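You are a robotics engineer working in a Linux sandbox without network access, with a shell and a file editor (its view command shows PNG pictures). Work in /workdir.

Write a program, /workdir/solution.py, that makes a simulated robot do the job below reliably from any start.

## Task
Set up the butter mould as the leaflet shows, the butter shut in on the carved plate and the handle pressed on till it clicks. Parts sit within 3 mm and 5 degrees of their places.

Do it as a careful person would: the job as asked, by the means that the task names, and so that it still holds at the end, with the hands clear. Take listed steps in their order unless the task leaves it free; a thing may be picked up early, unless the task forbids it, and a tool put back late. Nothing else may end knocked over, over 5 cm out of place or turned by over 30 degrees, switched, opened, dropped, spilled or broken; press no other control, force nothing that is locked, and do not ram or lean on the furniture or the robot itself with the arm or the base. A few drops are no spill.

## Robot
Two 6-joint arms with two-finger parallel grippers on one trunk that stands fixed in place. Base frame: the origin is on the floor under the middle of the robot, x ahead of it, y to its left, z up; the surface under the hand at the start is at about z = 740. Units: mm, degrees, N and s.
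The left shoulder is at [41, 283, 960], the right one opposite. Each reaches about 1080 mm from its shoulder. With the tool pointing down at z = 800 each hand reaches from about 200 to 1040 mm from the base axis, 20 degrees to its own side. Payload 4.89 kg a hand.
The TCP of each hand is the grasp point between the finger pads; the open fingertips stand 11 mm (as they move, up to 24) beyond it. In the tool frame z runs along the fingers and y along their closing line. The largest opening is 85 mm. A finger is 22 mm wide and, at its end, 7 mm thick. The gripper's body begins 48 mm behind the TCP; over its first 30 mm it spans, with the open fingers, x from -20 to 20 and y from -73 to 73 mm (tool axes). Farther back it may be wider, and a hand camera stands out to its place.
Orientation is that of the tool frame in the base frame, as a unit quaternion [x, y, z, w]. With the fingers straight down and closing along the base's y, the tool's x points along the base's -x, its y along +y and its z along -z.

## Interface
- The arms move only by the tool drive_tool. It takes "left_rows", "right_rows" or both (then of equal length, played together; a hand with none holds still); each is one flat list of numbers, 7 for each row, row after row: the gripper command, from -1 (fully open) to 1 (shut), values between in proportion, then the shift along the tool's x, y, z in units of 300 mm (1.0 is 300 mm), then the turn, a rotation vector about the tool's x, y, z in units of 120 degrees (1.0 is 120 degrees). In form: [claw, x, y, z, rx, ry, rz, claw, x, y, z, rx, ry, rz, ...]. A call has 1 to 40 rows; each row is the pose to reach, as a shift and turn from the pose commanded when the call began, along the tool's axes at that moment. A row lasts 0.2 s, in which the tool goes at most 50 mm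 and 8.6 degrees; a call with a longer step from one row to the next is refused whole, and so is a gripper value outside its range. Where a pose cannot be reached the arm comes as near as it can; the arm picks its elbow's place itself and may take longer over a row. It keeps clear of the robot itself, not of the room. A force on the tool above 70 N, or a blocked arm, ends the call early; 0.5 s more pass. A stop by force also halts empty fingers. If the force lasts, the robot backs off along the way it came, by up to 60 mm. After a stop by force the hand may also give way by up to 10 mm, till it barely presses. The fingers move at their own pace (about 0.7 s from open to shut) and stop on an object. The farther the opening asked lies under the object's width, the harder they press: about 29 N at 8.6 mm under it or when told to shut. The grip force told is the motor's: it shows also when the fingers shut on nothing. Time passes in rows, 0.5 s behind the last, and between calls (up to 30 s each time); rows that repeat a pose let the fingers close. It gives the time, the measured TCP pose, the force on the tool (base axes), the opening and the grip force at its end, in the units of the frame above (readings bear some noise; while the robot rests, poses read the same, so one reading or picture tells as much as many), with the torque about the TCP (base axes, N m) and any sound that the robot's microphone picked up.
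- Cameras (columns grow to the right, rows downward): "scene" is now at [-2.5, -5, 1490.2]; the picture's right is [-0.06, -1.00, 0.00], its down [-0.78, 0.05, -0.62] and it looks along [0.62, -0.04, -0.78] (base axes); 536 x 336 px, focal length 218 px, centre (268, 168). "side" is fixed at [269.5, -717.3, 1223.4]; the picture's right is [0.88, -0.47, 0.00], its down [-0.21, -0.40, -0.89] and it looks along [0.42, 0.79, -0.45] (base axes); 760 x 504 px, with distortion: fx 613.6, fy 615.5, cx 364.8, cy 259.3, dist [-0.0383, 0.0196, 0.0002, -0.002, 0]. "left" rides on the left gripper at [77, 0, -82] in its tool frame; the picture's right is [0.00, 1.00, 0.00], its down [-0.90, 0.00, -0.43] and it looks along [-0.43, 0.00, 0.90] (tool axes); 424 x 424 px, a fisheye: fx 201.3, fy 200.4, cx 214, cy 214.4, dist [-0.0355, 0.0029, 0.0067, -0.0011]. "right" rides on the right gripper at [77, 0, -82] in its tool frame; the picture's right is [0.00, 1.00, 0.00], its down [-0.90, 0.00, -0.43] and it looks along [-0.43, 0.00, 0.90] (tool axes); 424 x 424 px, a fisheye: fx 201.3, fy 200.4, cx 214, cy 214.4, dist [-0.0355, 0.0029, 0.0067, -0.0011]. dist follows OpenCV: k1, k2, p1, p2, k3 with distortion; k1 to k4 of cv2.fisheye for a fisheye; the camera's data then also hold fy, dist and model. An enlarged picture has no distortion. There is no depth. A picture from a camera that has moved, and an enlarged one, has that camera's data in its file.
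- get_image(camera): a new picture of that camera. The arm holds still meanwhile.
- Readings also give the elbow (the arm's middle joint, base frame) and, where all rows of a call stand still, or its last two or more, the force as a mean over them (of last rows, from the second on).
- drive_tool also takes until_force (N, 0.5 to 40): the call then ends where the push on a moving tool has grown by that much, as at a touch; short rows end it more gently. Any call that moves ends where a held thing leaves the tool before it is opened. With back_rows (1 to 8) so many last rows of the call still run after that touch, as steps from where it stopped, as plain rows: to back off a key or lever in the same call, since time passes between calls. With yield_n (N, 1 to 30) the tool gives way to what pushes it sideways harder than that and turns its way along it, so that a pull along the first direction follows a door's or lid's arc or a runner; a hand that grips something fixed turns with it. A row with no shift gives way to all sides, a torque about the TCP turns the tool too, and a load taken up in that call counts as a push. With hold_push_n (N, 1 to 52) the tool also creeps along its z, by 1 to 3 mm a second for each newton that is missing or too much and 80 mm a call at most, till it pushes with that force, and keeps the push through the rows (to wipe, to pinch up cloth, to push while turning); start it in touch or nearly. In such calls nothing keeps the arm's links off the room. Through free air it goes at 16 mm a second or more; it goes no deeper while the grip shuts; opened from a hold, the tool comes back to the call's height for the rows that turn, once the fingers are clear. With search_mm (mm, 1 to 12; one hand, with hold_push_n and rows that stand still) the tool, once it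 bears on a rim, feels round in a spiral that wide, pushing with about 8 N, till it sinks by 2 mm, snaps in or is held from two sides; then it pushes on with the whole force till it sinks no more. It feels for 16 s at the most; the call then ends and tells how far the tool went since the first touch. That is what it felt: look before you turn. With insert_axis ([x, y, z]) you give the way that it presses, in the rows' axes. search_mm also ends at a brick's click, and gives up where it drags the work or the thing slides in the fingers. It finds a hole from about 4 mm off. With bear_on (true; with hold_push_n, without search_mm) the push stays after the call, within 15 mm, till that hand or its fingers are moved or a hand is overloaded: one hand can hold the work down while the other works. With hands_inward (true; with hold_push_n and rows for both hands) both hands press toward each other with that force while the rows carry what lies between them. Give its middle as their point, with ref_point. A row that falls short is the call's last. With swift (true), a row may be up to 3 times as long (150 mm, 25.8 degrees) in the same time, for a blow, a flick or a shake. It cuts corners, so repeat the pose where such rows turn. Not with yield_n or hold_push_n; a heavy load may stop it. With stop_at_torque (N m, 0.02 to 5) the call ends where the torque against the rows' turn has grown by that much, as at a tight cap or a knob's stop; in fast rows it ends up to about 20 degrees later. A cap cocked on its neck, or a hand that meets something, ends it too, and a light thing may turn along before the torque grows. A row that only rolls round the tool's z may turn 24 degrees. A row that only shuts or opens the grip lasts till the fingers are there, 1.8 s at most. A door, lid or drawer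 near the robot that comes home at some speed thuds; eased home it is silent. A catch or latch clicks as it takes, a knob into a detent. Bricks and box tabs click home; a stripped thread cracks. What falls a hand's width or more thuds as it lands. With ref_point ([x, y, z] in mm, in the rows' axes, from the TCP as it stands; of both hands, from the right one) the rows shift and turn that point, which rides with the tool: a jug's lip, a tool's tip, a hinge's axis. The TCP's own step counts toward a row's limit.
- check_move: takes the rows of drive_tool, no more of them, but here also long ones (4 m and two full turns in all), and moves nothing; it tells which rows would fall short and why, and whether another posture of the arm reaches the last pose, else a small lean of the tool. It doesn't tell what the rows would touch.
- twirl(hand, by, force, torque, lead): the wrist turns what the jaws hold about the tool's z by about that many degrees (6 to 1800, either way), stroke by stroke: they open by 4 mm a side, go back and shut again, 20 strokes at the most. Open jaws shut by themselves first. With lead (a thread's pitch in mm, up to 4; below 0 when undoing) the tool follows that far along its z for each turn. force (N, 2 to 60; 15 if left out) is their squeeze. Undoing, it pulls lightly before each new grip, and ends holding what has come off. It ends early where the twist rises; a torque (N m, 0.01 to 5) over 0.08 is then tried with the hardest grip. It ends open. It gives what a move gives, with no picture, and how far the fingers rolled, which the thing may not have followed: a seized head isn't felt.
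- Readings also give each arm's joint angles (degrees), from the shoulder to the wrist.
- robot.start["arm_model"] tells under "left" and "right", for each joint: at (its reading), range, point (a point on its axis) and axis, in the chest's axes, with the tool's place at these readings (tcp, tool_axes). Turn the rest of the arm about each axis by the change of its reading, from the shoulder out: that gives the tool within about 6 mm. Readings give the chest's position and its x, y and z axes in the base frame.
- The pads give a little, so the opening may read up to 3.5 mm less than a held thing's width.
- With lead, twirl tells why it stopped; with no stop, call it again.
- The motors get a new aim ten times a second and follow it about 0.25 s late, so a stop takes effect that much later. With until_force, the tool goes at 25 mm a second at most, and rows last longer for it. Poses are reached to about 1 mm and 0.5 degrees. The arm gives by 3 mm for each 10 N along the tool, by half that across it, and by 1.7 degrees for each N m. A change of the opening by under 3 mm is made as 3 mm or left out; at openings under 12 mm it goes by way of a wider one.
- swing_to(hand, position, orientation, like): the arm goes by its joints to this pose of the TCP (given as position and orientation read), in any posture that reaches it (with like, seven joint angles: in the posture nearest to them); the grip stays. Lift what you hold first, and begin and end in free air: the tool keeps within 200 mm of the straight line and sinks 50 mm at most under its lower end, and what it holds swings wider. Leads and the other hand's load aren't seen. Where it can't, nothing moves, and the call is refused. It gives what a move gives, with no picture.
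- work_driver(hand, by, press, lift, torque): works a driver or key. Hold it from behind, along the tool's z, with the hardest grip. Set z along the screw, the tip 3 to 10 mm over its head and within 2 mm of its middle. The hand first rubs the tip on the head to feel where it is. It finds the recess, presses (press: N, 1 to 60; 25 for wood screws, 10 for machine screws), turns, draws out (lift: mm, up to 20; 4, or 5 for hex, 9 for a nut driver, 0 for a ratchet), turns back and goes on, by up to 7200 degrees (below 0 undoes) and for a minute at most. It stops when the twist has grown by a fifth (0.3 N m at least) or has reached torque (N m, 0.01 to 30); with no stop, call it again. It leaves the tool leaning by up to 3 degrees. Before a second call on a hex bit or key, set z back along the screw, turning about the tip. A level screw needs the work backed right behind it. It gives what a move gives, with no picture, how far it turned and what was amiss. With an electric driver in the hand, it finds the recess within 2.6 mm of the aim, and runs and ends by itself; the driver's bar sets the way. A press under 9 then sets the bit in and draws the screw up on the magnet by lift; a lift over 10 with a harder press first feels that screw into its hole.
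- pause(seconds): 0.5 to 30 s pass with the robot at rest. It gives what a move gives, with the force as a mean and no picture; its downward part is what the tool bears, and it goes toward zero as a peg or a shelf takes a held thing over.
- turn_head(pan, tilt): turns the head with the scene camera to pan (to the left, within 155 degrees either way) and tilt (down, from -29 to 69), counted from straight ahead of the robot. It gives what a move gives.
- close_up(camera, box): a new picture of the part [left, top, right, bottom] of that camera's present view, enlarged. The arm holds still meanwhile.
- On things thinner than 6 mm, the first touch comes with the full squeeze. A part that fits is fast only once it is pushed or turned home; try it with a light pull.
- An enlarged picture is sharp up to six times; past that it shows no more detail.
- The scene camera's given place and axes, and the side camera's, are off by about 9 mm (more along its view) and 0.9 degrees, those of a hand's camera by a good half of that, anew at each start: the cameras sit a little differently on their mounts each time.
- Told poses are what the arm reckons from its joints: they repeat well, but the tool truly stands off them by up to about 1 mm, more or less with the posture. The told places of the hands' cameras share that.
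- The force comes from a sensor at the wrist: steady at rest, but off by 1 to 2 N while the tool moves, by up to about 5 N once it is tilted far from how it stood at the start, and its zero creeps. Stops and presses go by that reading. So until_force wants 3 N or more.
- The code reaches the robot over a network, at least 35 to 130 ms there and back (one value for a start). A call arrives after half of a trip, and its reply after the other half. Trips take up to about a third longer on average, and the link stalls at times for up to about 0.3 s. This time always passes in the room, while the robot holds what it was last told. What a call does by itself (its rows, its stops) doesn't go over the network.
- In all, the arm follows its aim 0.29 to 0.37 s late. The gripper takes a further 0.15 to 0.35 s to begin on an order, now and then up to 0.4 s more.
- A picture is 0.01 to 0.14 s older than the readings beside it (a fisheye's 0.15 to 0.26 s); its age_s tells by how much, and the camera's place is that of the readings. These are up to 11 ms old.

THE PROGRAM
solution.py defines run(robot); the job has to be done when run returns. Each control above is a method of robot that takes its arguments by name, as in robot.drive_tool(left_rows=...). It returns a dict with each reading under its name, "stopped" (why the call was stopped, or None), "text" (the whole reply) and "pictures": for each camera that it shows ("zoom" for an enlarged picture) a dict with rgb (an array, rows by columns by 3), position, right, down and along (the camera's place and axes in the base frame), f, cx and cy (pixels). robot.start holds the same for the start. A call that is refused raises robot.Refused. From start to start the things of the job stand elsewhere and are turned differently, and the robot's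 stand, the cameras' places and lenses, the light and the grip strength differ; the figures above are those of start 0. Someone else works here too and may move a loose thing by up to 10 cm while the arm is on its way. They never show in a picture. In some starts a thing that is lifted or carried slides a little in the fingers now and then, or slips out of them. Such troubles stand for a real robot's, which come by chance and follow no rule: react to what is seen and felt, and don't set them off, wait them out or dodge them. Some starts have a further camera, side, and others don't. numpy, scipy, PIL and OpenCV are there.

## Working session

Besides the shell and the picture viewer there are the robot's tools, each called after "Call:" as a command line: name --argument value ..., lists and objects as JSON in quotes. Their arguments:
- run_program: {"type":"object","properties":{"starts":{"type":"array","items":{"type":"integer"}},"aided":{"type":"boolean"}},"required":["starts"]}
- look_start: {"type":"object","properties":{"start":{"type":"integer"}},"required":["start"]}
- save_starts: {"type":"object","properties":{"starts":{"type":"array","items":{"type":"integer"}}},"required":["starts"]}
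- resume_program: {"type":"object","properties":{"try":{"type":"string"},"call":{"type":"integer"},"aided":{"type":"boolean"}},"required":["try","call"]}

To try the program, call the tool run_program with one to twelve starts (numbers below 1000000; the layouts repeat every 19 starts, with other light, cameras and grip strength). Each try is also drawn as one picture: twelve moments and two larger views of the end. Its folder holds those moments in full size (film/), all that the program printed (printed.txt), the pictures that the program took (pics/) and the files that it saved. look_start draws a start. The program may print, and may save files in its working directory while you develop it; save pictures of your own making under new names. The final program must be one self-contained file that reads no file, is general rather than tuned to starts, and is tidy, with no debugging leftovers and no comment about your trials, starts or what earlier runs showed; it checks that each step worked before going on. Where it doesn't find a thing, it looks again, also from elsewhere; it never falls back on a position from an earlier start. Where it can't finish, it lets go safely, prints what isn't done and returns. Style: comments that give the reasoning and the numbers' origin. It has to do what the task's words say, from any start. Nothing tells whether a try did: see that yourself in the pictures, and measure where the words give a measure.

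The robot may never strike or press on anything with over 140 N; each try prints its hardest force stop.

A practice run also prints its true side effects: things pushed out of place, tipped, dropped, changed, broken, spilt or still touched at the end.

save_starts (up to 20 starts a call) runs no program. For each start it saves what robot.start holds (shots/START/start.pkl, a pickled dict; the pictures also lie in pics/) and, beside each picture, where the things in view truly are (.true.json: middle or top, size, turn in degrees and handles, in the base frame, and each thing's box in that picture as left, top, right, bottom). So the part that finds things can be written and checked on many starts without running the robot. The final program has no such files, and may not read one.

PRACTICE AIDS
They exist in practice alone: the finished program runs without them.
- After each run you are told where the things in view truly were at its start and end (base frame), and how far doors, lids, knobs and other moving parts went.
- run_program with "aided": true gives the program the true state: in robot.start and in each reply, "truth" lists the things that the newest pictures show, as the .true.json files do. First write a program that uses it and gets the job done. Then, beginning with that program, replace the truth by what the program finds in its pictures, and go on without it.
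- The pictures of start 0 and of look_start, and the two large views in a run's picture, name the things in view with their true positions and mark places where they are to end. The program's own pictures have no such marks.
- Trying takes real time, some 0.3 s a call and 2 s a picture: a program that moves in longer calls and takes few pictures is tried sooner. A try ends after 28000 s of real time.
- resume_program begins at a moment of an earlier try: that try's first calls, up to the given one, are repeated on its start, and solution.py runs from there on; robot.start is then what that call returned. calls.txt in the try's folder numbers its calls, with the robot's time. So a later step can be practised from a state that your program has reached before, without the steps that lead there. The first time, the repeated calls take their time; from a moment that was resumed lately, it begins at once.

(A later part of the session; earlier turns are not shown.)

```bash
cd /workdir && cat src/a_geometry.py src/b_things.py
```

```text
import copy
import itertools
from contextlib import suppress
from dataclasses import dataclass
from functools import cache, cached_property

import cv2
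import numpy as np
from scipy.spatial import ConvexHull, cKDTree
from scipy.spatial.transform import Rotation

# ---------------------------------------------------------------- poses (4 x 4, mm)

X, Y, Z = np.eye(3)
DOWN = np.diag([-1.0, 1.0, -1.0])        # fingers down, closing along y, camera toward the robot
inv = np.linalg.inv


def turn(axis, degrees):
    return Rotation.from_rotvec(np.radians(degrees) * np.asarray(axis, float)).as_matrix()


def pose(p=(0, 0, 0), R=np.eye(3)):
    T = np.eye(4)
    T[:3, :3], T[:3, 3] = R, p
    return T


def twist(x):
    """The pose for a shift (mm) and a rotation vector (radians)."""
    return pose(x[:3], Rotation.from_rotvec(x[3:]).as_matrix())


def untwist(T):
    return np.r_[T[:3, 3], Rotation.from_matrix(T[:3, :3]).as_rotvec()]


def moved(T, shift):
    return pose(shift) @ T


def backed(tool, distance):
    return tool @ pose((0, 0, -distance))


def apply(T, points):
    return np.asarray(points, float) @ T[:3, :3].T + T[:3, 3]


def into(T, points):
    """Base-frame points in the frame of this pose."""
    return (points - T[:3, 3]) @ T[:3, :3]


def unit(v):
    return v / (np.linalg.norm(v, axis=-1, keepdims=True) + 1e-12)


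def dot(a, b):
    return np.einsum("...i,...i", a, b)


def angle(a, b):
    return np.degrees(np.arccos(np.clip(unit(a) @ unit(b), -1, 1)))


def apart(A, B):
    """Distance (mm) and angle (degrees) between two poses."""
    x = untwist(inv(A) @ B)
    return np.linalg.norm(x[:3]), np.degrees(np.linalg.norm(x[3:]))


def swing(a, b):
    """The least rotation that takes direction a to direction b."""
    axis = np.cross(a, b)
    if np.linalg.norm(axis) < 1e-9:
        axis = np.cross(a, X if abs(a[0]) < 0.9 else Y)
    return turn(unit(axis), angle(a, b))


def tool_down(yaw=0.0, pitch=0.0):
    """Tool axes; a negative pitch leans the hand away from its camera, which then rides on top."""
    return turn(Z, yaw) @ DOWN @ turn(Y, -pitch)


def lean_and_yaw(R):
    """Splits tool axes into a lean from the vertical (rotation vector) and a yaw (degrees)."""
    lean = swing(-Z, R[:, 2])
    flat = lean.T @ R @ DOWN
    return Rotation.from_matrix(lean).as_rotvec(), np.degrees(np.arctan2(flat[1, 0], flat[0, 0]))


def yaw_of(tool):
    return lean_and_yaw(tool[:3, :3])[1]


def line(start, goal, step=45.0, degrees=8.0):
    """Tool poses along a straight line. The yaw never wraps, which keeps the wrist off its stops."""
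    (lean0, yaw0), (lean1, yaw1) = lean_and_yaw(start[:3, :3]), lean_and_yaw(goal[:3, :3])
    shift = goal[:3, 3] - start[:3, 3]
    turning = np.degrees(np.linalg.norm(lean1 - lean0)) + abs(yaw1 - yaw0)
    count = int(np.ceil(max(np.linalg.norm(shift) / step, turning / degrees, 1)))
    return [pose(start[:3, 3] + t * shift, Rotation.from_rotvec(lean0 + t * (lean1 - lean0)).as_matrix()
                 @ tool_down(yaw0 + t * (yaw1 - yaw0))) for t in np.arange(1, count + 1) / count]


def grid(*axes):
    return np.stack(np.meshgrid(*axes, indexing="ij"), -1).reshape(-1, len(axes))


# ---------------------------------------------------------------- shapes

def block(low, high):
    """A convex solid as outward normals and offsets."""
    return np.vstack([np.eye(3), -np.eye(3)]), np.r_[high, np.negative(low)].astype(float)


def wire(low, high, spacing=7.0):
    """Points along the twelve edges of a block."""
    runs = [np.linspace(a, b, int((b - a) / spacing) + 2) for a, b in zip(low, high)]
    return np.vstack([grid(*(run if i == axis else run[[0, -1]] for i, run in enumerate(runs)))
                      for axis in range(3)])


class Shape:
    """A thing's edges, as samples to look for in pictures, and the convex solids that it fills."""

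    def __init__(self, spacing=4.0):
        self.samples = np.zeros((0, 14))     # point, direction, both faces' normals, rounding, smooth
        self.solids, self.lengths, self.spacing = [], [], spacing

    @property
    def points(self):
        return self.samples[:, :3]

    @cached_property
    def core(self):
        """A lattice of points well inside the thing."""
        low, high = self.points.min(0), self.points.max(0)
        lattice = grid(*(np.linspace(a + 3, b - 3, int((b - a) / 6) + 2) for a, b in zip(low, high)))
        return lattice[depth_in([(self, np.eye(4))], lattice) > 2]

    @cached_property
    def hull(self):
        return self.points[ConvexHull(self.points).vertices]

    def around(self, T, margin):
        """The corners of a box about the thing, larger by this margin."""
        return apply(T, grid(*zip(self.points.min(0) - margin, self.points.max(0) + margin)))

    def edge(self, a, b, n1, n2, rounding=0.0, smooth=False):
        a, b = np.array(a, float), np.array(b, float)
        # A wall seen edge-on is placed by its short cross edges alone, so these get more samples.
        length = np.linalg.norm(b - a)
        count = max(5 if length > 9 else 1, round(length / (2.5 if smooth else self.spacing)))
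        rows = [np.r_[a + (b - a) * (i + 1) / (count + 1), unit(b - a), n1, n2, rounding, smooth]
                for i in range(count)]
        self.samples = np.vstack([self.samples, rows])
        self.lengths += [length / count] * count

    def prism(self, outline, width, rounding):
        """Edges of an anticlockwise outline in x and z, drawn out to this width along y."""
        corners = np.array([(x, 0, z) for x, z in outline], float)
        normals = unit(np.cross(Y, np.roll(corners, -1, 0) - corners))
        half = Y * width / 2
        for i, a in enumerate(corners):
            b = corners[(i + 1) % len(corners)]
            for side in (-1, 1):
                self.edge(a + side * half, b + side * half, normals[i], side * Y, rounding)
            square = np.cross(normals[i - 1], normals[i])[1] < -0.9       # hollows and chamfers are sharp
            self.edge(a - half, a + half, normals[i - 1], normals[i], rounding * square)
        return self

    def box(self, length, width, foot, top, rounding):
        x = length / 2
        self.solids.append(block((-x, -width / 2, foot), (x, width / 2, top)))
        return self.prism([(-x, foot), (x, foot), (x, top), (-x, top)], width, rounding)

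    def lathe(self, profile, sides=40):
        """A turned body about z from its (radius, z) profile, listed from the foot up."""
        profile = np.array(profile, float)
        steps = np.diff(profile, axis=0)
        slopes = np.vstack([(0, -1), unit(np.c_[steps[:, 1], -steps[:, 0]]), (0, 1)])
        spokes = [turn(Z, a)[:, 0] for a in np.arange(2 * sides) * 180 / sides]

        def at(pair, k):
            return pair[0] * spokes[k % (2 * sides)] + pair[1] * Z

        for i, ring in enumerate(profile):
            for k in range(0, 2 * sides, 2):
                if slopes[i][0] * slopes[i + 1][1] > slopes[i][1] * slopes[i + 1][0]:
                    self.edge(at(ring, k - 1), at(ring, k + 1), at(slopes[i], k), at(slopes[i + 1], k))
                if i:
                    self.edge(at(profile[i - 1], k), at(ring, k), at(slopes[i], k - 1),
                              at(slopes[i], k + 1), smooth=True)
            if i and steps[i - 1][1] > 0:
                normals = np.array([at(slopes[i], k) for k in range(0, 2 * sides, 4)] + [Z, -Z])
                self.solids.append((normals, np.r_[np.full(sides // 2, slopes[i] @ ring),
                                                   ring[1], -profile[i - 1][1]]))
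        return self


def wall(length, height, slot_at, slots_up):
    """A 10 mm board with two chamfered slots, 11 mm wide and 28 mm deep, in its top or bottom edge."""
    x, z = length / 2, height / 2
    a, b, floor, c = slot_at + 5.5, slot_at - 5.5, z - 28, 1.5
    half = np.array([(x, -z), (x, z), (a + c, z), (a, z - c), (a, floor), (b, floor), (b, z - c), (b - c, z)])
    outline = np.vstack([half, half[::-1] * (-1, 1)])
    sign = 1 if slots_up else -1
    shape = Shape().prism(sign * outline, 10, 0.8)
    for x0, x1, z0, z1 in ((-x, x, -z, floor), (-x, -a, floor, z), (-b, b, floor, z), (a, x, floor, z)):
        z0, z1 = sorted((sign * z0, sign * z1))
        shape.solids.append(block((x0, -5, z0), (x1, 5, z1)))
    return shape


def depth_in(things, points):
    """How deep each point lies in any of these (shape, pose) things; outside it is negative."""
    depth = np.full(len(points), -1e3)
    for shape, T in things:
        local = into(T, points).T
        for normals, offsets in shape.solids:
            depth = np.maximum(depth, (offsets[:, None] - normals @ local).min(0))
    return depth


def hidden(things, points, eye, grow):
    """Which points these (shape, pose) things, grown by so many mm, hide from the eye."""
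    result = np.zeros(len(points), bool)
    for shape, T in things:
        start = into(T, points).T
        ray = into(T, eye)[:, None] - start
        for normals, offsets in shape.solids:
            rate = normals @ ray + 1e-9
            cross = (offsets[:, None] + grow - normals @ start) / rate
            result |= np.where(rate < 0, cross, 0).max(0) < np.where(rate > 0, cross, 1).min(0)
    return result


# ---------------------------------------------------------------- the things, by their measured sizes

def tip_reach(gap):
    """How far the fingertips stand beyond the TCP; measured by touching a flat top."""
    return np.interp(gap, (0, 25, 38, 46, 60, 85), (24, 23.8, 22.5, 21.6, 18.8, 10.8))


@cache
def gripper(gap, camera=True):
    """The hand in its own frame, a little oversize: fingertips, linkages, body, wrist and camera."""
    tip, half = tip_reach(gap), gap / 2
    span = 64 + 9 * gap / 85
    blocks = [((-20, -12, -78), (20, 12, -56)), ((-40, -45, -200), (40, 45, -78))]
    for side in (-1, 1):
        for x, inner, outer, z0, z1 in ((11, half, half + 8, tip - 14, tip),
                                        (11, half, half + 14, tip - 38, tip - 14),
                                        (19, max(half - 6, min(half, 10)), min(half + 38, span), -48, tip - 36),
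                                        (20, 12, span, -78, -48)):
            y0, y1 = sorted((side * inner, side * outer))
            blocks.append(((-x, y0, z0), (x, y1, z1)))
    if camera:
        blocks.append(((40, -25, -135), (102, 25, -74)))
    shape = Shape()
    shape.solids = [block(*corners) for corners in blocks]
    shape.samples = np.vstack([wire(*corners) for corners in blocks])
    return shape


def butter(width):
    return Shape().box(89, width, -17, 17, 2.8)


def cuts(*corners):
    """These blocks and their mirror images across x = 0."""
    shape = Shape()
    shape.solids = [(normals * (side, 1, 1), offsets)
                    for normals, offsets in itertools.starmap(block, corners) for side in (-1, 1)]
    return shape


# The slab's frame is the middle of its top, with the grooves along y and x away from the robot.
SLAB = Shape().box(125, 180, -26, 0, 0)
BOARD_Z, TABLE_Z = -26, -38
PLATE = Shape().box(90, 46, -1, 9, 0.8).box(60, 24, -9, -1, 0.8)
SIDE = wall(150, 68, 51, True)
END = wall(104, 56, 29, False)
BUTTER = butter(45)
PRESSER = Shape().box(90, 46, -19, 3, 1.5).lathe([(6, 3), (6, 17.5), (4.5, 19)], 20)
HANDLE = Shape().lathe([(13, -21), (13, -1), (19, 5), (19, 15), (11, 21)])


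class Kind:
    """A kind of part. Its frame: x along its length, y across it, z up as it sits in the mould.

    colour: ranges of log(red / green), log(blue / green) and log(green), against the slab's white.
    rests: for each way that it can lie on a flat top, the direction in its frame that then points up.
    grips: (closing axis, width, place of the middle along that axis).
    entry: how far above its seat it first meets the mould; fall: how far above it may be let go."""

    def __init__(self, name, shape, colour, rests, grips=(), entry=0, fall=0):
        self.name, self.shape, self.colour, self.rests = name, shape, colour, rests
        self.grips, self.entry, self.fall = grips, entry, fall
        self.soft, self.round = shape is BUTTER, shape is HANDLE
        # The rotations that leave it as it was; a round part's in steps.
        spins = [turn(Z, a) for a in range(0, 360, 15 if self.round else 180)]
        self.likenesses = spins + [R @ turn(X, 180) for R in spins if self.soft]

    def degrees(self, A, B):
        """The angle between two poses of it, as far as it shows."""
        if self.round:
            return angle(A[:3, 2], B[:3, 2])
        cosine = max(np.trace(A[:3, :3].T @ B[:3, :3] @ R) - 1 for R in self.likenesses) / 2
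        return np.degrees(np.arccos(min(cosine, 1)))

    def alike(self, A, B, distance, degrees):
        return np.linalg.norm((A - B)[:3, 3]) < distance and self.degrees(A, B) < degrees


WHITE = ((-0.12, 0.12), (-0.15, 0.15), (-0.5, 0.5))
BEECH = ((0.15, 0.33), (-0.58, -0.28), (-1.3, -0.1))
CHERRY = ((0.3, 0.55), (-0.7, -0.28), (-1.8, -0.4))
YELLOW = ((0.0, 0.12), (-0.75, -0.35), (-0.7, 0.3))

MARBLE_SLAB = Kind("slab", SLAB, WHITE, [Z])
CARVED_PLATE = Kind("carved plate", PLATE, CHERRY, [Z, -Z, X, Y], [("y", 46, 0), ("z", 10, 4), ("z", 18, 0)], entry=8)
LONG_SIDE = Kind("long side", SIDE, BEECH, [Z, -Z, X, Y], [("y", 10, 0), ("z", 68, 0)], entry=12)
SHORT_END = Kind("short end", END, CHERRY, [Z, -Z, X, Y], [("y", 10, 0), ("z", 56, 0)], entry=56)
# The fingers don't fit between the walls, so butter and presser slide the last bit down between them.
BUTTER_PAT = Kind("butter", BUTTER, YELLOW, [Z, X, Y], [("y", 45, 0), ("z", 34, 0)], entry=46, fall=29)
# Overturned, the presser leans on its peg and a long or a short edge.
MOULD_PRESSER = Kind("presser", PRESSER, BEECH, [Z, X, Y, turn(X, 139)[2], turn(Y, 158)[2]],
                     [("y", 46, 0), ("z", 22, -8)], entry=12, fall=4)
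# On its side the handle lies on the rims of its foot and its head, 14 degrees off the level.
PRESSER_HANDLE = Kind("handle", HANDLE, CHERRY, [Z, -Z, turn(Y, 76)[2]], [("y", 38, 0), ("y", 26, 0)], entry=16)

# The leaflet's steps in its order, with each part's seat in the slab's frame.
ALONG = turn(Z, 90)
STEPS = [(CARVED_PLATE, pose((0, 0, 1), ALONG)),
         (LONG_SIDE, pose((29, 0, 22), ALONG)), (LONG_SIDE, pose((-29, 0, 22), ALONG)),
         (SHORT_END, pose((0, -51, 28))), (SHORT_END, pose((0, 51, 28))),
         (BUTTER_PAT, pose((0, 0, 27), ALONG)),
         (MOULD_PRESSER, pose((0, 0, 63), ALONG)),
         (PRESSER_HANDLE, pose((0, 0, 87)))]

# What stands about the mould and is only to be kept clear of. Each has its frame on the table top.
TABLE = Shape(500).box(3000, 3000, -50, 0, 0)
BOARD = Shape(8).box(300, 600, 0, 12, 0)
COUNTER = Shape(8).box(608, 608, 0, 164, 0)
LEAFLET = Shape(8).prism([(0, 0), (182, 0), (182, 260)], 420, 0)
LEAFLET.solids = [(np.array([unit(np.array([-260, 0, 182])), X, Y, -Y, -Z]), np.array([0, 182, 210, 210, 0]))]
# In the board's frame: its two racks, and in their slots the walls in the order of the steps.
RACKS = {Shape().box(108, 172, 12, 24, 0): pose((-60, 200, 0)), Shape().box(108, 126, 12, 24, 0): pose((65, 200, 0))}
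# The grooves and the pocket in the slab, and the slots in the racks.
HOLLOWS = {SLAB: cuts(((22, -77, -12), (36, 77, 9)), ((0, -32, -8), (14, 32, 9))),
           **{rack: cuts(((23, -half, 12), (37, half, 33))) for rack, half in zip(RACKS, (78, 55))}}
SLOTS = [pose((x, 200, 12 + z), ALONG) for x, z in ((-30, 34), (-90, 34), (35, 28), (95, 28))]
```

```bash
cd /workdir && cat src/c_vision.py
```

```text
# ---------------------------------------------------------------- pictures and model fitting

def camera_axes(picture):
    axes = np.array([picture["right"], picture["down"], picture["along"]]).T
    return Rotation.from_matrix(axes).as_matrix()


def project(lens, camera, points):
    """Pixels of base-frame points, for a plain or a fisheye lens; far outside for those behind it."""
    x, y, z = (points @ axis - camera[:3, 3] @ axis for axis in camera[:3, :3].T)
    if lens.get("model") == "fisheye":
        radius = np.hypot(x, y) + 1e-9
        theta = np.arctan2(radius, z)
        scale = theta * np.polyval(np.r_[lens["dist"][::-1], 1], theta ** 2) / radius
    else:
        scale = 1 / np.maximum(z, 1e-3)
    return np.stack([x * scale * lens["f"] + lens["cx"], y * scale * lens.get("fy", lens["f"]) + lens["cy"]], -1)


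def sample(image, pixels, how=cv2.INTER_LINEAR):
    return cv2.remap(image, pixels.astype(np.float32), None, how, borderMode=cv2.BORDER_REPLICATE)


def blur(image, sigma):
    return cv2.GaussianBlur(image, (0, 0), sigma)


def contrast_image(rgb):
    """Brightness and two colour ratios; shadows leave the ratios alone, so real edges count more."""
    r, g, b = cv2.split(blur(rgb.astype(np.float32), 0.8))
    light = (r + g + b) / 3
    gain = 150 / (light + 30)
    return cv2.merge([light, blur((r - g) * gain, 0.6) * 1.5, blur(((r + g) / 2 - b) * gain, 0.6)])


def edge_field(image, sigma, floor):
    """Edge direction as (cos, sin) of its doubled angle; the length saturates above this contrast."""
    smooth = blur(image, sigma)
    gx, gy = (cv2.Sobel(smooth, -1, dx, 1 - dx, scale=sigma / 8) for dx in (1, 0))
    xx, yy, xy = dot(gx, gx), dot(gy, gy), dot(gx, gy)
    return cv2.merge([xx - yy, 2 * xy]) / (xx + yy + floor ** 2)[..., None]


class View:
    """An undistorted picture, the place of its camera, the hand that was in it, and its white."""

    def __init__(self, picture, camera, hand=(), white=None):
        self.lens, self.camera, self.hand = picture, camera, list(hand)
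        self.rgb = picture["rgb"]
        self.white = np.percentile(self.rgb, 98) if white is None else white
        self.image = contrast_image(self.rgb)
        self.fields, self.tints = {}, {}

    @property
    def eye(self):
        return self.camera[:3, 3]

    def pixels(self, points):
        return project(self.lens, self.camera, points)

    def inside(self, pixels, margin=3):
        (height, width), u, v = self.rgb.shape[:2], pixels[..., 0], pixels[..., 1]
        return (u > margin) & (v > margin) & (u < width - 1 - margin) & (v < height - 1 - margin)

    def scale(self, point):
        """Pixels to the mm at this point."""
        return self.lens["f"] / max(20.0, (point - self.eye) @ self.camera[:3, 2])

    def field(self, sigma):
        sigma = float(np.clip(round(sigma), 1, 6))
        if sigma not in self.fields:
            self.fields[sigma] = edge_field(self.image, sigma, 2.5)
        return self.fields[sigma]

    def tint(self, colour):
        """How well each pixel matches the colour, from 0 to 1."""
        if colour not in self.tints:
            r, g, b = cv2.split(np.log(blur(self.rgb.astype(np.float32), 1.0) / self.white + 0.01))
            miss = sum(((value - np.clip(value, *span)) / slack) ** 2
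                       for value, span, slack in zip((r - g, b - g, g), colour, (0.05, 0.09, 0.25)))
            self.tints[colour] = np.exp(-miss).astype(np.float32)
        return self.tints[colour]

    def only(self, colour):
        """The same view with no edges but those about this colour."""
        view = copy.copy(self)
        view.image, view.fields = cv2.merge([100 * self.tint(colour)] * 3), {}
        return view

    @cached_property
    def rays(self):
        """For each pixel, how far it looks to the right and down."""
        rows, columns = np.indices(self.rgb.shape[:2], np.float32)
        return np.float32([columns - self.lens["cx"], rows - self.lens["cy"]]) / np.float32(self.lens["f"])

    @cached_property
    def unhindered(self):
        """1 for the pixels that look past the hand."""
        rays = cv2.resize(np.dstack([*self.rays, np.ones_like(self.rays[0])]), (50, 50))
        free = ~hidden(self.hand, apply(self.camera, 300 * rays.reshape(-1, 3)), self.eye, 1.0)
        return cv2.resize(free.reshape(50, 50).astype(np.float32), self.rgb.shape[1::-1])

    def shows(self, points, others=()):
        """Which of the points are in the picture and not hidden."""
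        return (self.inside(self.pixels(points)) & ~hidden(others, points, self.eye, -0.5)
                & ~hidden(self.hand, points, self.eye, 1.0))

    def edges(self, shape, T, others=()):
        """The shape's edge samples that show: points, their normals in the picture, which are outline."""
        s = shape.samples
        points = apply(T, s[:, :3])
        along, n1, n2 = (s[:, i:i + 3] @ T[:3, :3].T for i in (3, 6, 9))
        ray = unit(self.eye - points)
        f1, f2 = dot(n1, ray), dot(n2, ray)
        outline = (f1 > 0) != (f2 > 0)
        # A crease beside a face seen at a glancing angle merges with the outline next to it.
        keep = outline | ((np.minimum(f1, f2) > 0.2) & (s[:, 13] == 0))
        # A rounded edge shows where the ray grazes it, or as a crease half way round it.
        graze = unit(np.cross(along, ray))
        out = np.where(outline[:, None], graze * np.sign(dot(graze, n1 + n2))[:, None], unit(n1 + n2))
        points += s[:, 12:13] * (out - n1 - n2)
        keep &= self.inside(self.pixels(points))
        points, along, out, outline = points[keep], along[keep], out[keep], outline[keep]
        keep = self.shows(points, others) & ~hidden([(shape, T)], points + 1.3 * out, self.eye, 0)
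        points = points[keep]
        tangent = unit(self.pixels(points + along[keep]) - self.pixels(points))
        return points, tangent[:, ::-1] * (-1, 1), outline[keep]

    def find_edges(self, pixels, normals, reach):
        """Offset (pixels) and contrast of the best edge within reach across each expected one."""
        step = max(0.5, reach / 24)
        offsets = np.arange(-np.ceil(reach / step) - 2, np.ceil(reach / step) + 2.5) * step
        line = pixels[:, None] + offsets[:, None] * normals[:, None]
        tangent = normals[:, None, ::-1] * (-1, 1)
        profile = sum(sample(self.image, line + k * tangent) for k in (-3, -1.5, 0, 1.5, 3)) / 5
        slope = np.linalg.norm(profile[:, 2:] - profile[:, :-2], axis=2) / (2 * step)
        before, here, after = slope[:, :-2], slope[:, 1:-1], slope[:, 2:]
        offsets = offsets[2:-2]
        merit = np.sqrt(here) * np.exp(-(offsets / reach) ** 2) * ((here >= before) & (here > after))
        best = np.arange(len(pixels)), merit.argmax(1)
        a, b, c = before[best], here[best], after[best]
        vertex = np.clip(0.5 * (a - c) / np.minimum(a - 2 * b + c, -1e-6), -1, 1)
        return offsets[best[1]] + vertex * step, b * (merit[best] > 0)

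    def misfit(self, shape, T, others, reach):
        """For each edge sample: point, gradient, offset (mm) to the edge seen, weight, outline or not.

        The gradient tells how the offset shrinks as the point moves."""
        points, normals, outline = self.edges(shape, T, others)
        if not len(points):
            return points, points, *np.zeros((2, 0)), outline
        pixels, scale = self.pixels(points), self.scale(T[:3, 3])
        offset, contrast = self.find_edges(pixels, normals, max(2.0, reach * scale))
        gradient = np.stack([dot(self.pixels(points + 0.1 * axis) - pixels, normals)
                             for axis in np.eye(3)], 1) / (0.1 * scale)
        # Grain and wood figure give slopes of 1 to 2 levels a pixel, a true edge 3 and far more.
        weight = np.clip((contrast - 1) / 2, 0, 1)
        return points, gradient, offset / scale, weight, outline


def robust(offset, weight, outline, reach):
    """Least-squares weights: creases are less exact than outlines, and far offsets are other edges."""
    return weight * np.where(outline, 1, 0.3) / (1 + (offset / (0.3 * reach)) ** 2) ** 2


def edge_scores(views, shape, T, others, moves, sigma):
    """For each small move (shift and rotation vector in base axes), how well the edges match the blurred pictures'."""
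    total, count = np.zeros(len(moves)), 0.0
    for view in views:
        points, normals, outline = view.edges(shape, T, others)
        if len(points):
            thin = slice(None, None, 1 + len(points) // 120)
            points, (nx, ny), weight = points[thin], normals[thin].T, np.where(outline[thin], 1, 0.4)
            pixels = view.pixels(points + moves[:, None, :3] + np.cross(moves[:, None, 3:], points - T[:3, 3]))
            found = sample(view.field(sigma * view.scale(T[:3, 3])), pixels)
            total += (dot(found, np.c_[nx * nx - ny * ny, 2 * nx * ny]) * view.inside(pixels)) @ weight
            count += weight.sum()
    return total / (count + 5)


def slide(views, shape, T, others, directions, reach, step=2.0):
    """Tries all shifts along two directions; gives the best edge score and its pose."""
    span = np.arange(-reach, reach + 0.1, step)
    shifts = grid(span, span) @ np.array(directions)
    scores = edge_scores(views, shape, T, others, np.c_[shifts, 0 * shifts], 0.4 * step)
    scores -= 0.05 * np.linalg.norm(shifts, axis=1) / reach
    return scores.max(), moved(T, shifts[scores.argmax()])


def home_in(views, shape, T, others):
    """Betters a rough pose: tries moves at random, each round about the best of the round before."""
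    chance, spread = np.random.default_rng(0), np.diag(np.r_[4, 4, 5, np.radians([8, 8, 8])] ** 2)
    for sigma in (2.0, 1.5, 1.2, 1.0, 0.8):
        moves = chance.multivariate_normal(np.zeros(6), spread, 600)
        best = moves[np.argsort(edge_scores(views, shape, T, others, moves, sigma))[-20:]]
        move, spread = best.mean(0), np.cov(best.T) + 0.1 * spread
        T = pose(T[:3, 3] + move[:3], twist(move)[:3, :3] @ T[:3, :3])
    return T


def evidence(views, shape, T, others=(), within=0.7):
    """The share of the outline that lies on picture edges, and a count of all edges for and against."""
    found, outlined, count = 0.0, 0, 0.0
    for view in views:
        _, _, offset, weight, outline = view.misfit(shape, T, others, 2 * within)
        near = weight * (np.abs(offset) < max(within, 1 / view.scale(T[:3, 3])))
        found, outlined = found + near[outline].sum(), outlined + outline.sum()
        count += (1.7 * near - 0.7) @ np.where(outline, 1, 0.5)
    return found / max(outlined, 15), count


def support(views, shape, T, others=(), within=0.7):
    return evidence(views, shape, T, others, within)[0]


def colour_match(views, kind, T, others=()):
    """How well the colour where the part should show is its own, from 0 to 1."""
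    points, values = apply(T, kind.shape.core), []
    for view in views:
        shown = points[view.shows(points, others)]
        if len(shown):
            values += list(sample(view.tint(kind.colour), view.pixels(shown)[None])[0])
    return sum(values) / max(len(values), 5)


def certainty(views, kind, T, others):
    """Up to 1.3; under 0.85 the part is not there. Gloss and shade can spoil the colour, so it counts less."""
    return support(views, kind.shape, T, others) + 0.3 * colour_match(views, kind, T, others)


def fit(views, shape, T, others=(), freedom=(20, 20, 20, 20, 20, 20), reach=5.0, axes=None):
    """Draws the shape onto the pictures' edges (Gauss-Newton) and gives its pose.

    freedom: the expected errors of T along and about its own or the given axes, in mm and degrees."""
    basis = np.kron(np.eye(2), np.eye(3) if axes is None else T[:3, :3].T @ axes)
    stiffness = basis / np.r_[freedom[:3], np.radians(freedom[3:])] ** 2 @ basis.T
    start = T
    for reach in np.geomspace(reach, 1.0, 9):
        H, b = stiffness.copy(), -stiffness @ untwist(inv(start) @ T)
        for view in views:
            points, gradient, offset, weight, outline = view.misfit(shape, T, others, reach)
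            gradient = gradient @ T[:3, :3]
            J = np.c_[gradient, np.cross(into(T, points), gradient)]
            weighted = J.T * robust(offset, weight, outline, reach) / (0.6 * reach) ** 2
            H, b = H + weighted @ J, b + weighted @ offset
        T = T @ twist(np.linalg.solve(H, b))
    return T


def fit_mount(views, slab):
    """Finds how a hand camera sits on its mount, and the level slab's pose, from views of the slab."""
    told, masks = [view.camera for view in views], [view.only(WHITE) for view in views]
    # Expected errors: 5 mm (10 along the view) and 0.6 degrees for the mount; the slab is level.
    stiffness = np.diag(1 / np.r_[5, 5, 10, [0.01] * 3, 30, 30, 30, 1e-5, 1e-5, 0.2] ** 2)
    x = np.zeros(12)
    for reach in np.r_[np.geomspace(45, 1, 18), 1]:
        H, b = stiffness.copy(), -stiffness @ x
        T = slab @ twist(x[6:])
        # From afar the edges of the racks would pass for the slab's, so at first only white counts.
        for view, camera in zip(masks if reach > 5 else views, told):
            view.camera = camera @ twist(x[:6])
            points, gradient, offset, weight, outline = view.misfit(SLAB, T, (), reach)
            J = []
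            for frame, sign in ((view.camera, -1), (T, 1)):
                local = sign * gradient @ frame[:3, :3]
                J += [local, np.cross(into(frame, points), local)]
            J = np.hstack(J)
            weighted = J.T * robust(offset, weight, outline, reach) / (0.6 * reach) ** 2
            H, b = H + weighted @ J, b + weighted @ offset
        x += np.linalg.solve(H, b)
    return twist(x[:6]), slab @ twist(x[6:])


# ---------------------------------------------------------------- searching pictures for a part

STOREY = 38 / 3     # mm; the tops of table, board, racks and slab are about this far above each other
CELLS = 2
CELL = STOREY / CELLS


def buried(things, points):
    """How deep each point lies in any of these things, and not in a groove or slot of theirs."""
    hollows = [(HOLLOWS[shape], T) for shape, T in things if shape in HOLLOWS]
    return np.minimum(depth_in(things, points), -depth_in(hollows, points))


class Lattice:
    """What several views tell of each point of a block of space: edges by their direction, and colour."""

    def __init__(self, views, others, corner, size):
        self.views, self.size, self.known, self.count = [], size, {}, 0
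        # z runs slowest, so that a shift of the whole lattice is a slice of its flat array.
        layer = corner + CELL * grid([0], np.arange(size[1]), np.arange(size[0]))[:, ::-1]
        self.taken = np.ravel([buried(others, layer + z * CELL * Z) > CELL for z in range(size[2])])
        for view in views:
            free, scale = view.unhindered, view.scale(layer.mean(0) + 30 * Z)
            pixels = np.array([view.pixels(layer + z * CELL * Z) for z in range(size[2])], np.float32)
            seen = (sample(free, pixels) > 0.5) & view.inside(pixels)
            # The edges of what is known already would pass for those of the part that is sought.
            fresh = np.ones_like(free)
            for shape, T in others:
                for pixel in view.pixels(view.edges(shape, T, [thing for thing in others if thing[0] is not shape])[0]):
                    cv2.circle(fresh, np.round(pixel).astype(int), round(2.5 * scale), 0, -1)
            self.count += seen.astype(np.float32)
            self.views.append((view, np.where(seen[..., None], pixels + 0.5, -1).astype(np.int16),
                               view.field(scale) * fresh[..., None], 2 * round(0.6 * CELL * scale) + 1))

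    def agreed(self, images, chance):
        """Up to 100 where all views that see a point show a thing there; below 0 where few do."""
        total = sum(cv2.remap(image, pixels, None, cv2.INTER_NEAREST)
                    for image, (_, pixels, _, _) in zip(images, self.views))
        share = total / np.maximum(self.count, 1)
        return (50 * (share ** 2 - chance) * np.minimum(self.count, 2)).astype(np.int16).ravel()

    def colour(self, colour):
        """A part can't be inside another thing, however much the leaflet's drawings look like it."""
        return np.where(self.taken, np.int16(-300), self.agreed([view.tint(colour) for view, *_ in self.views], 0.5))

    def edges(self, directions):
        """For each direction, the edges that run about that way."""
        keys = np.round(2.4 * directions / np.abs(directions).max(1, keepdims=True)).astype(int)
        keys = [max(tuple(a), tuple(b)) for a, b in zip(keys.tolist(), (-keys).tolist())]
        for key in set(keys) - set(self.known):
            images = []
            for view, _, field, spread in self.views:
                x, y, z = np.float32(key @ view.camera[:3, :3])
                u, v = x - view.rays[0] * z, y - view.rays[1] * z
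                match = (field[..., 0] * (v * v - u * u) - field[..., 1] * 2 * u * v) / (u * u + v * v + 1e-6)
                images.append(cv2.dilate(np.maximum(match, 0), np.ones((spread, spread))))
            self.known[key] = self.agreed(images, 0.2)
        return [self.known[key] for key in keys]

    def index(self, points):
        """Where in the flat arrays these offsets from the corner lie."""
        return (np.round(points / CELL).astype(int) @ (1, self.size[0], self.size[0] * self.size[1])).tolist()


@cache
def attitudes(kind, tilt):
    """The ways that a part can be turned up to this tilt, in steps that move its ends by two cells."""
    step = min(15, np.degrees(2 * CELL / np.linalg.norm(kind.shape.points, axis=1).max()))
    angles = [(yaw, -rise, roll) for rise in np.linspace(0, 90, round(90 / step) + 1)
              for roll in ([0] if kind.round else range(0, 360, 15))
              for yaw in np.arange(0, 360 if rise else 180, step / max(np.cos(np.radians(rise)), 0.01))]
    turns = Rotation.from_euler("ZYX", angles, degrees=True).as_matrix()
    if kind.round:
        return np.vstack([turns @ turn(Y, 90), turns @ turn(Y, -90)])
    return turns[turns[:, 2, 2] > np.cos(np.radians(tilt)) - 1e-6]


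def candidates(views, kind, others, foot, radius, levels=1, tilt=180):
    """Rough poses of a part, the likeliest first. Its lowest point is within the radius of the foot,
    on that level or one of the next higher ones."""
    shape, turns = kind.shape, attitudes(kind, tilt)
    half, span = int(np.linalg.norm(shape.points, axis=1).max() / CELL) + 1, 2 * int(radius / CELL) + 1
    width, height = span + 2 * half, int(np.ptp(turns[:, 2] @ shape.hull.T, axis=1).max() / CELL) + 2
    corner = foot - CELL * (width // 2) * (X + Y)
    lattice = Lattice(views, others, corner, (width, width, CELLS * levels + height))
    colour, eye = lattice.colour(kind.colour), unit(np.mean([view.eye for view in views], 0) - foot)
    # Each sample stands for about 7 mm of edge, and the colour counts as much as 140 mm of it.
    samples = shape.samples[np.diff(np.cumsum(shape.lengths) // 7, prepend=0) > 0]
    points, along, n1, n2 = (samples[:, i:i + 3] for i in (0, 3, 6, 9))
    directions, which = np.unique(np.round(along, 3), axis=0, return_inverse=True)
    core, found = shape.core[np.linspace(0, len(shape.core) - 1, 20).astype(int)], []
    for R in turns:
        f1, f2 = n1 @ (eye @ R), n2 @ (eye @ R)
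        shown = (np.maximum(f1, f2) > 0.1) & (np.abs(along @ (eye @ R)) < 0.95)
        shown &= (samples[:, 13] == 0) | (np.minimum(f1, f2) < 0.1)
        middle = np.array([half * CELL, half * CELL, -(shape.hull @ R[2]).min()])
        edges = lattice.edges(directions @ R.T)
        score = np.zeros((levels, span * width), np.int16)
        for channel, at in zip([edges[i] for i in which[shown]] + [colour] * len(core),
                               lattice.index(np.vstack([points[shown], core]) @ R.T + middle)):
            score += channel[at:at + CELLS * levels * width ** 2].reshape(levels, -1)[:, :span * width]
        score = score.reshape(levels, span, width)[..., :span]
        level, y, x = np.unravel_index(score.argmax(), score.shape)
        found.append((score[level, y, x], pose(corner + middle + CELL * np.array([x, y, CELLS * level]), R)))
    taken = []
    for _, T in sorted(found, key=lambda pair: -pair[0]):
        if not any(kind.alike(T, U, 12, 20) for U in taken):
            taken.append(T)
            yield T


def sticks_in(shape, T, others, slack=4.5):
    """Whether the part would run through something."""
    return (np.mean(buried(others, apply(T, shape.core)) > slack / 2) > 0.08
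            or buried(others, apply(T, shape.points)).max() > slack)


def would_rest(shape, T, others, slack=4.5):
    """Whether the part's centre of mass is over what it touches."""
    points, centre = apply(T, shape.points), apply(T, shape.core.mean(0))
    touching = points[depth_in(others, points) > -slack, :2].astype(np.float32)
    return len(touching) > 0 and cv2.pointPolygonTest(cv2.convexHull(touching), centre[:2], True) > -slack


def best_views(views, point, count=3):
    """The views that show this point largest."""
    showing = [view for view in views if view.inside(view.pixels(point), 25) and view.shows(point[None])[0]]
    return sorted(showing, key=lambda view: -view.scale(point))[:count]


def locate(views, kind, guesses, others):
    """Fits the part at the first guesses; gives the poses that the pictures bear out, the best first."""
    shape, found, enough = kind.shape, [], 40
    for tried, T in enumerate(T for T in itertools.islice(guesses, 300) if not sticks_in(shape, T, others, 10)):
        near = best_views(views, T[:3, 3])
        T = fit(near, shape, home_in(near, shape, T, others), others, reach=3)
        (share, count), colour = evidence(near, shape, T, others), colour_match(near, kind, T, others)
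        if share + 0.3 * colour > 0.75 and colour > 0.3 and not sticks_in(shape, T, others):
            # It may lean on something that has itself been moved, so a want of support is no veto.
            found.append((count * share * colour * (1 if would_rest(shape, T, others) else 0.6), T))
            # A part fitted the wrong way up can have 80 % of its outline on edges, but hardly 90.
            enough = min(enough, 4 if share > 0.9 and count > 150 else 24)
        if tried >= enough:
            break
    ranked = [T for _, T in sorted(found, key=lambda pair: -pair[0])]
    return [T for i, T in enumerate(ranked) if all(np.linalg.norm((T - U)[:3, 3]) > 20 for U in ranked[:i])]
```

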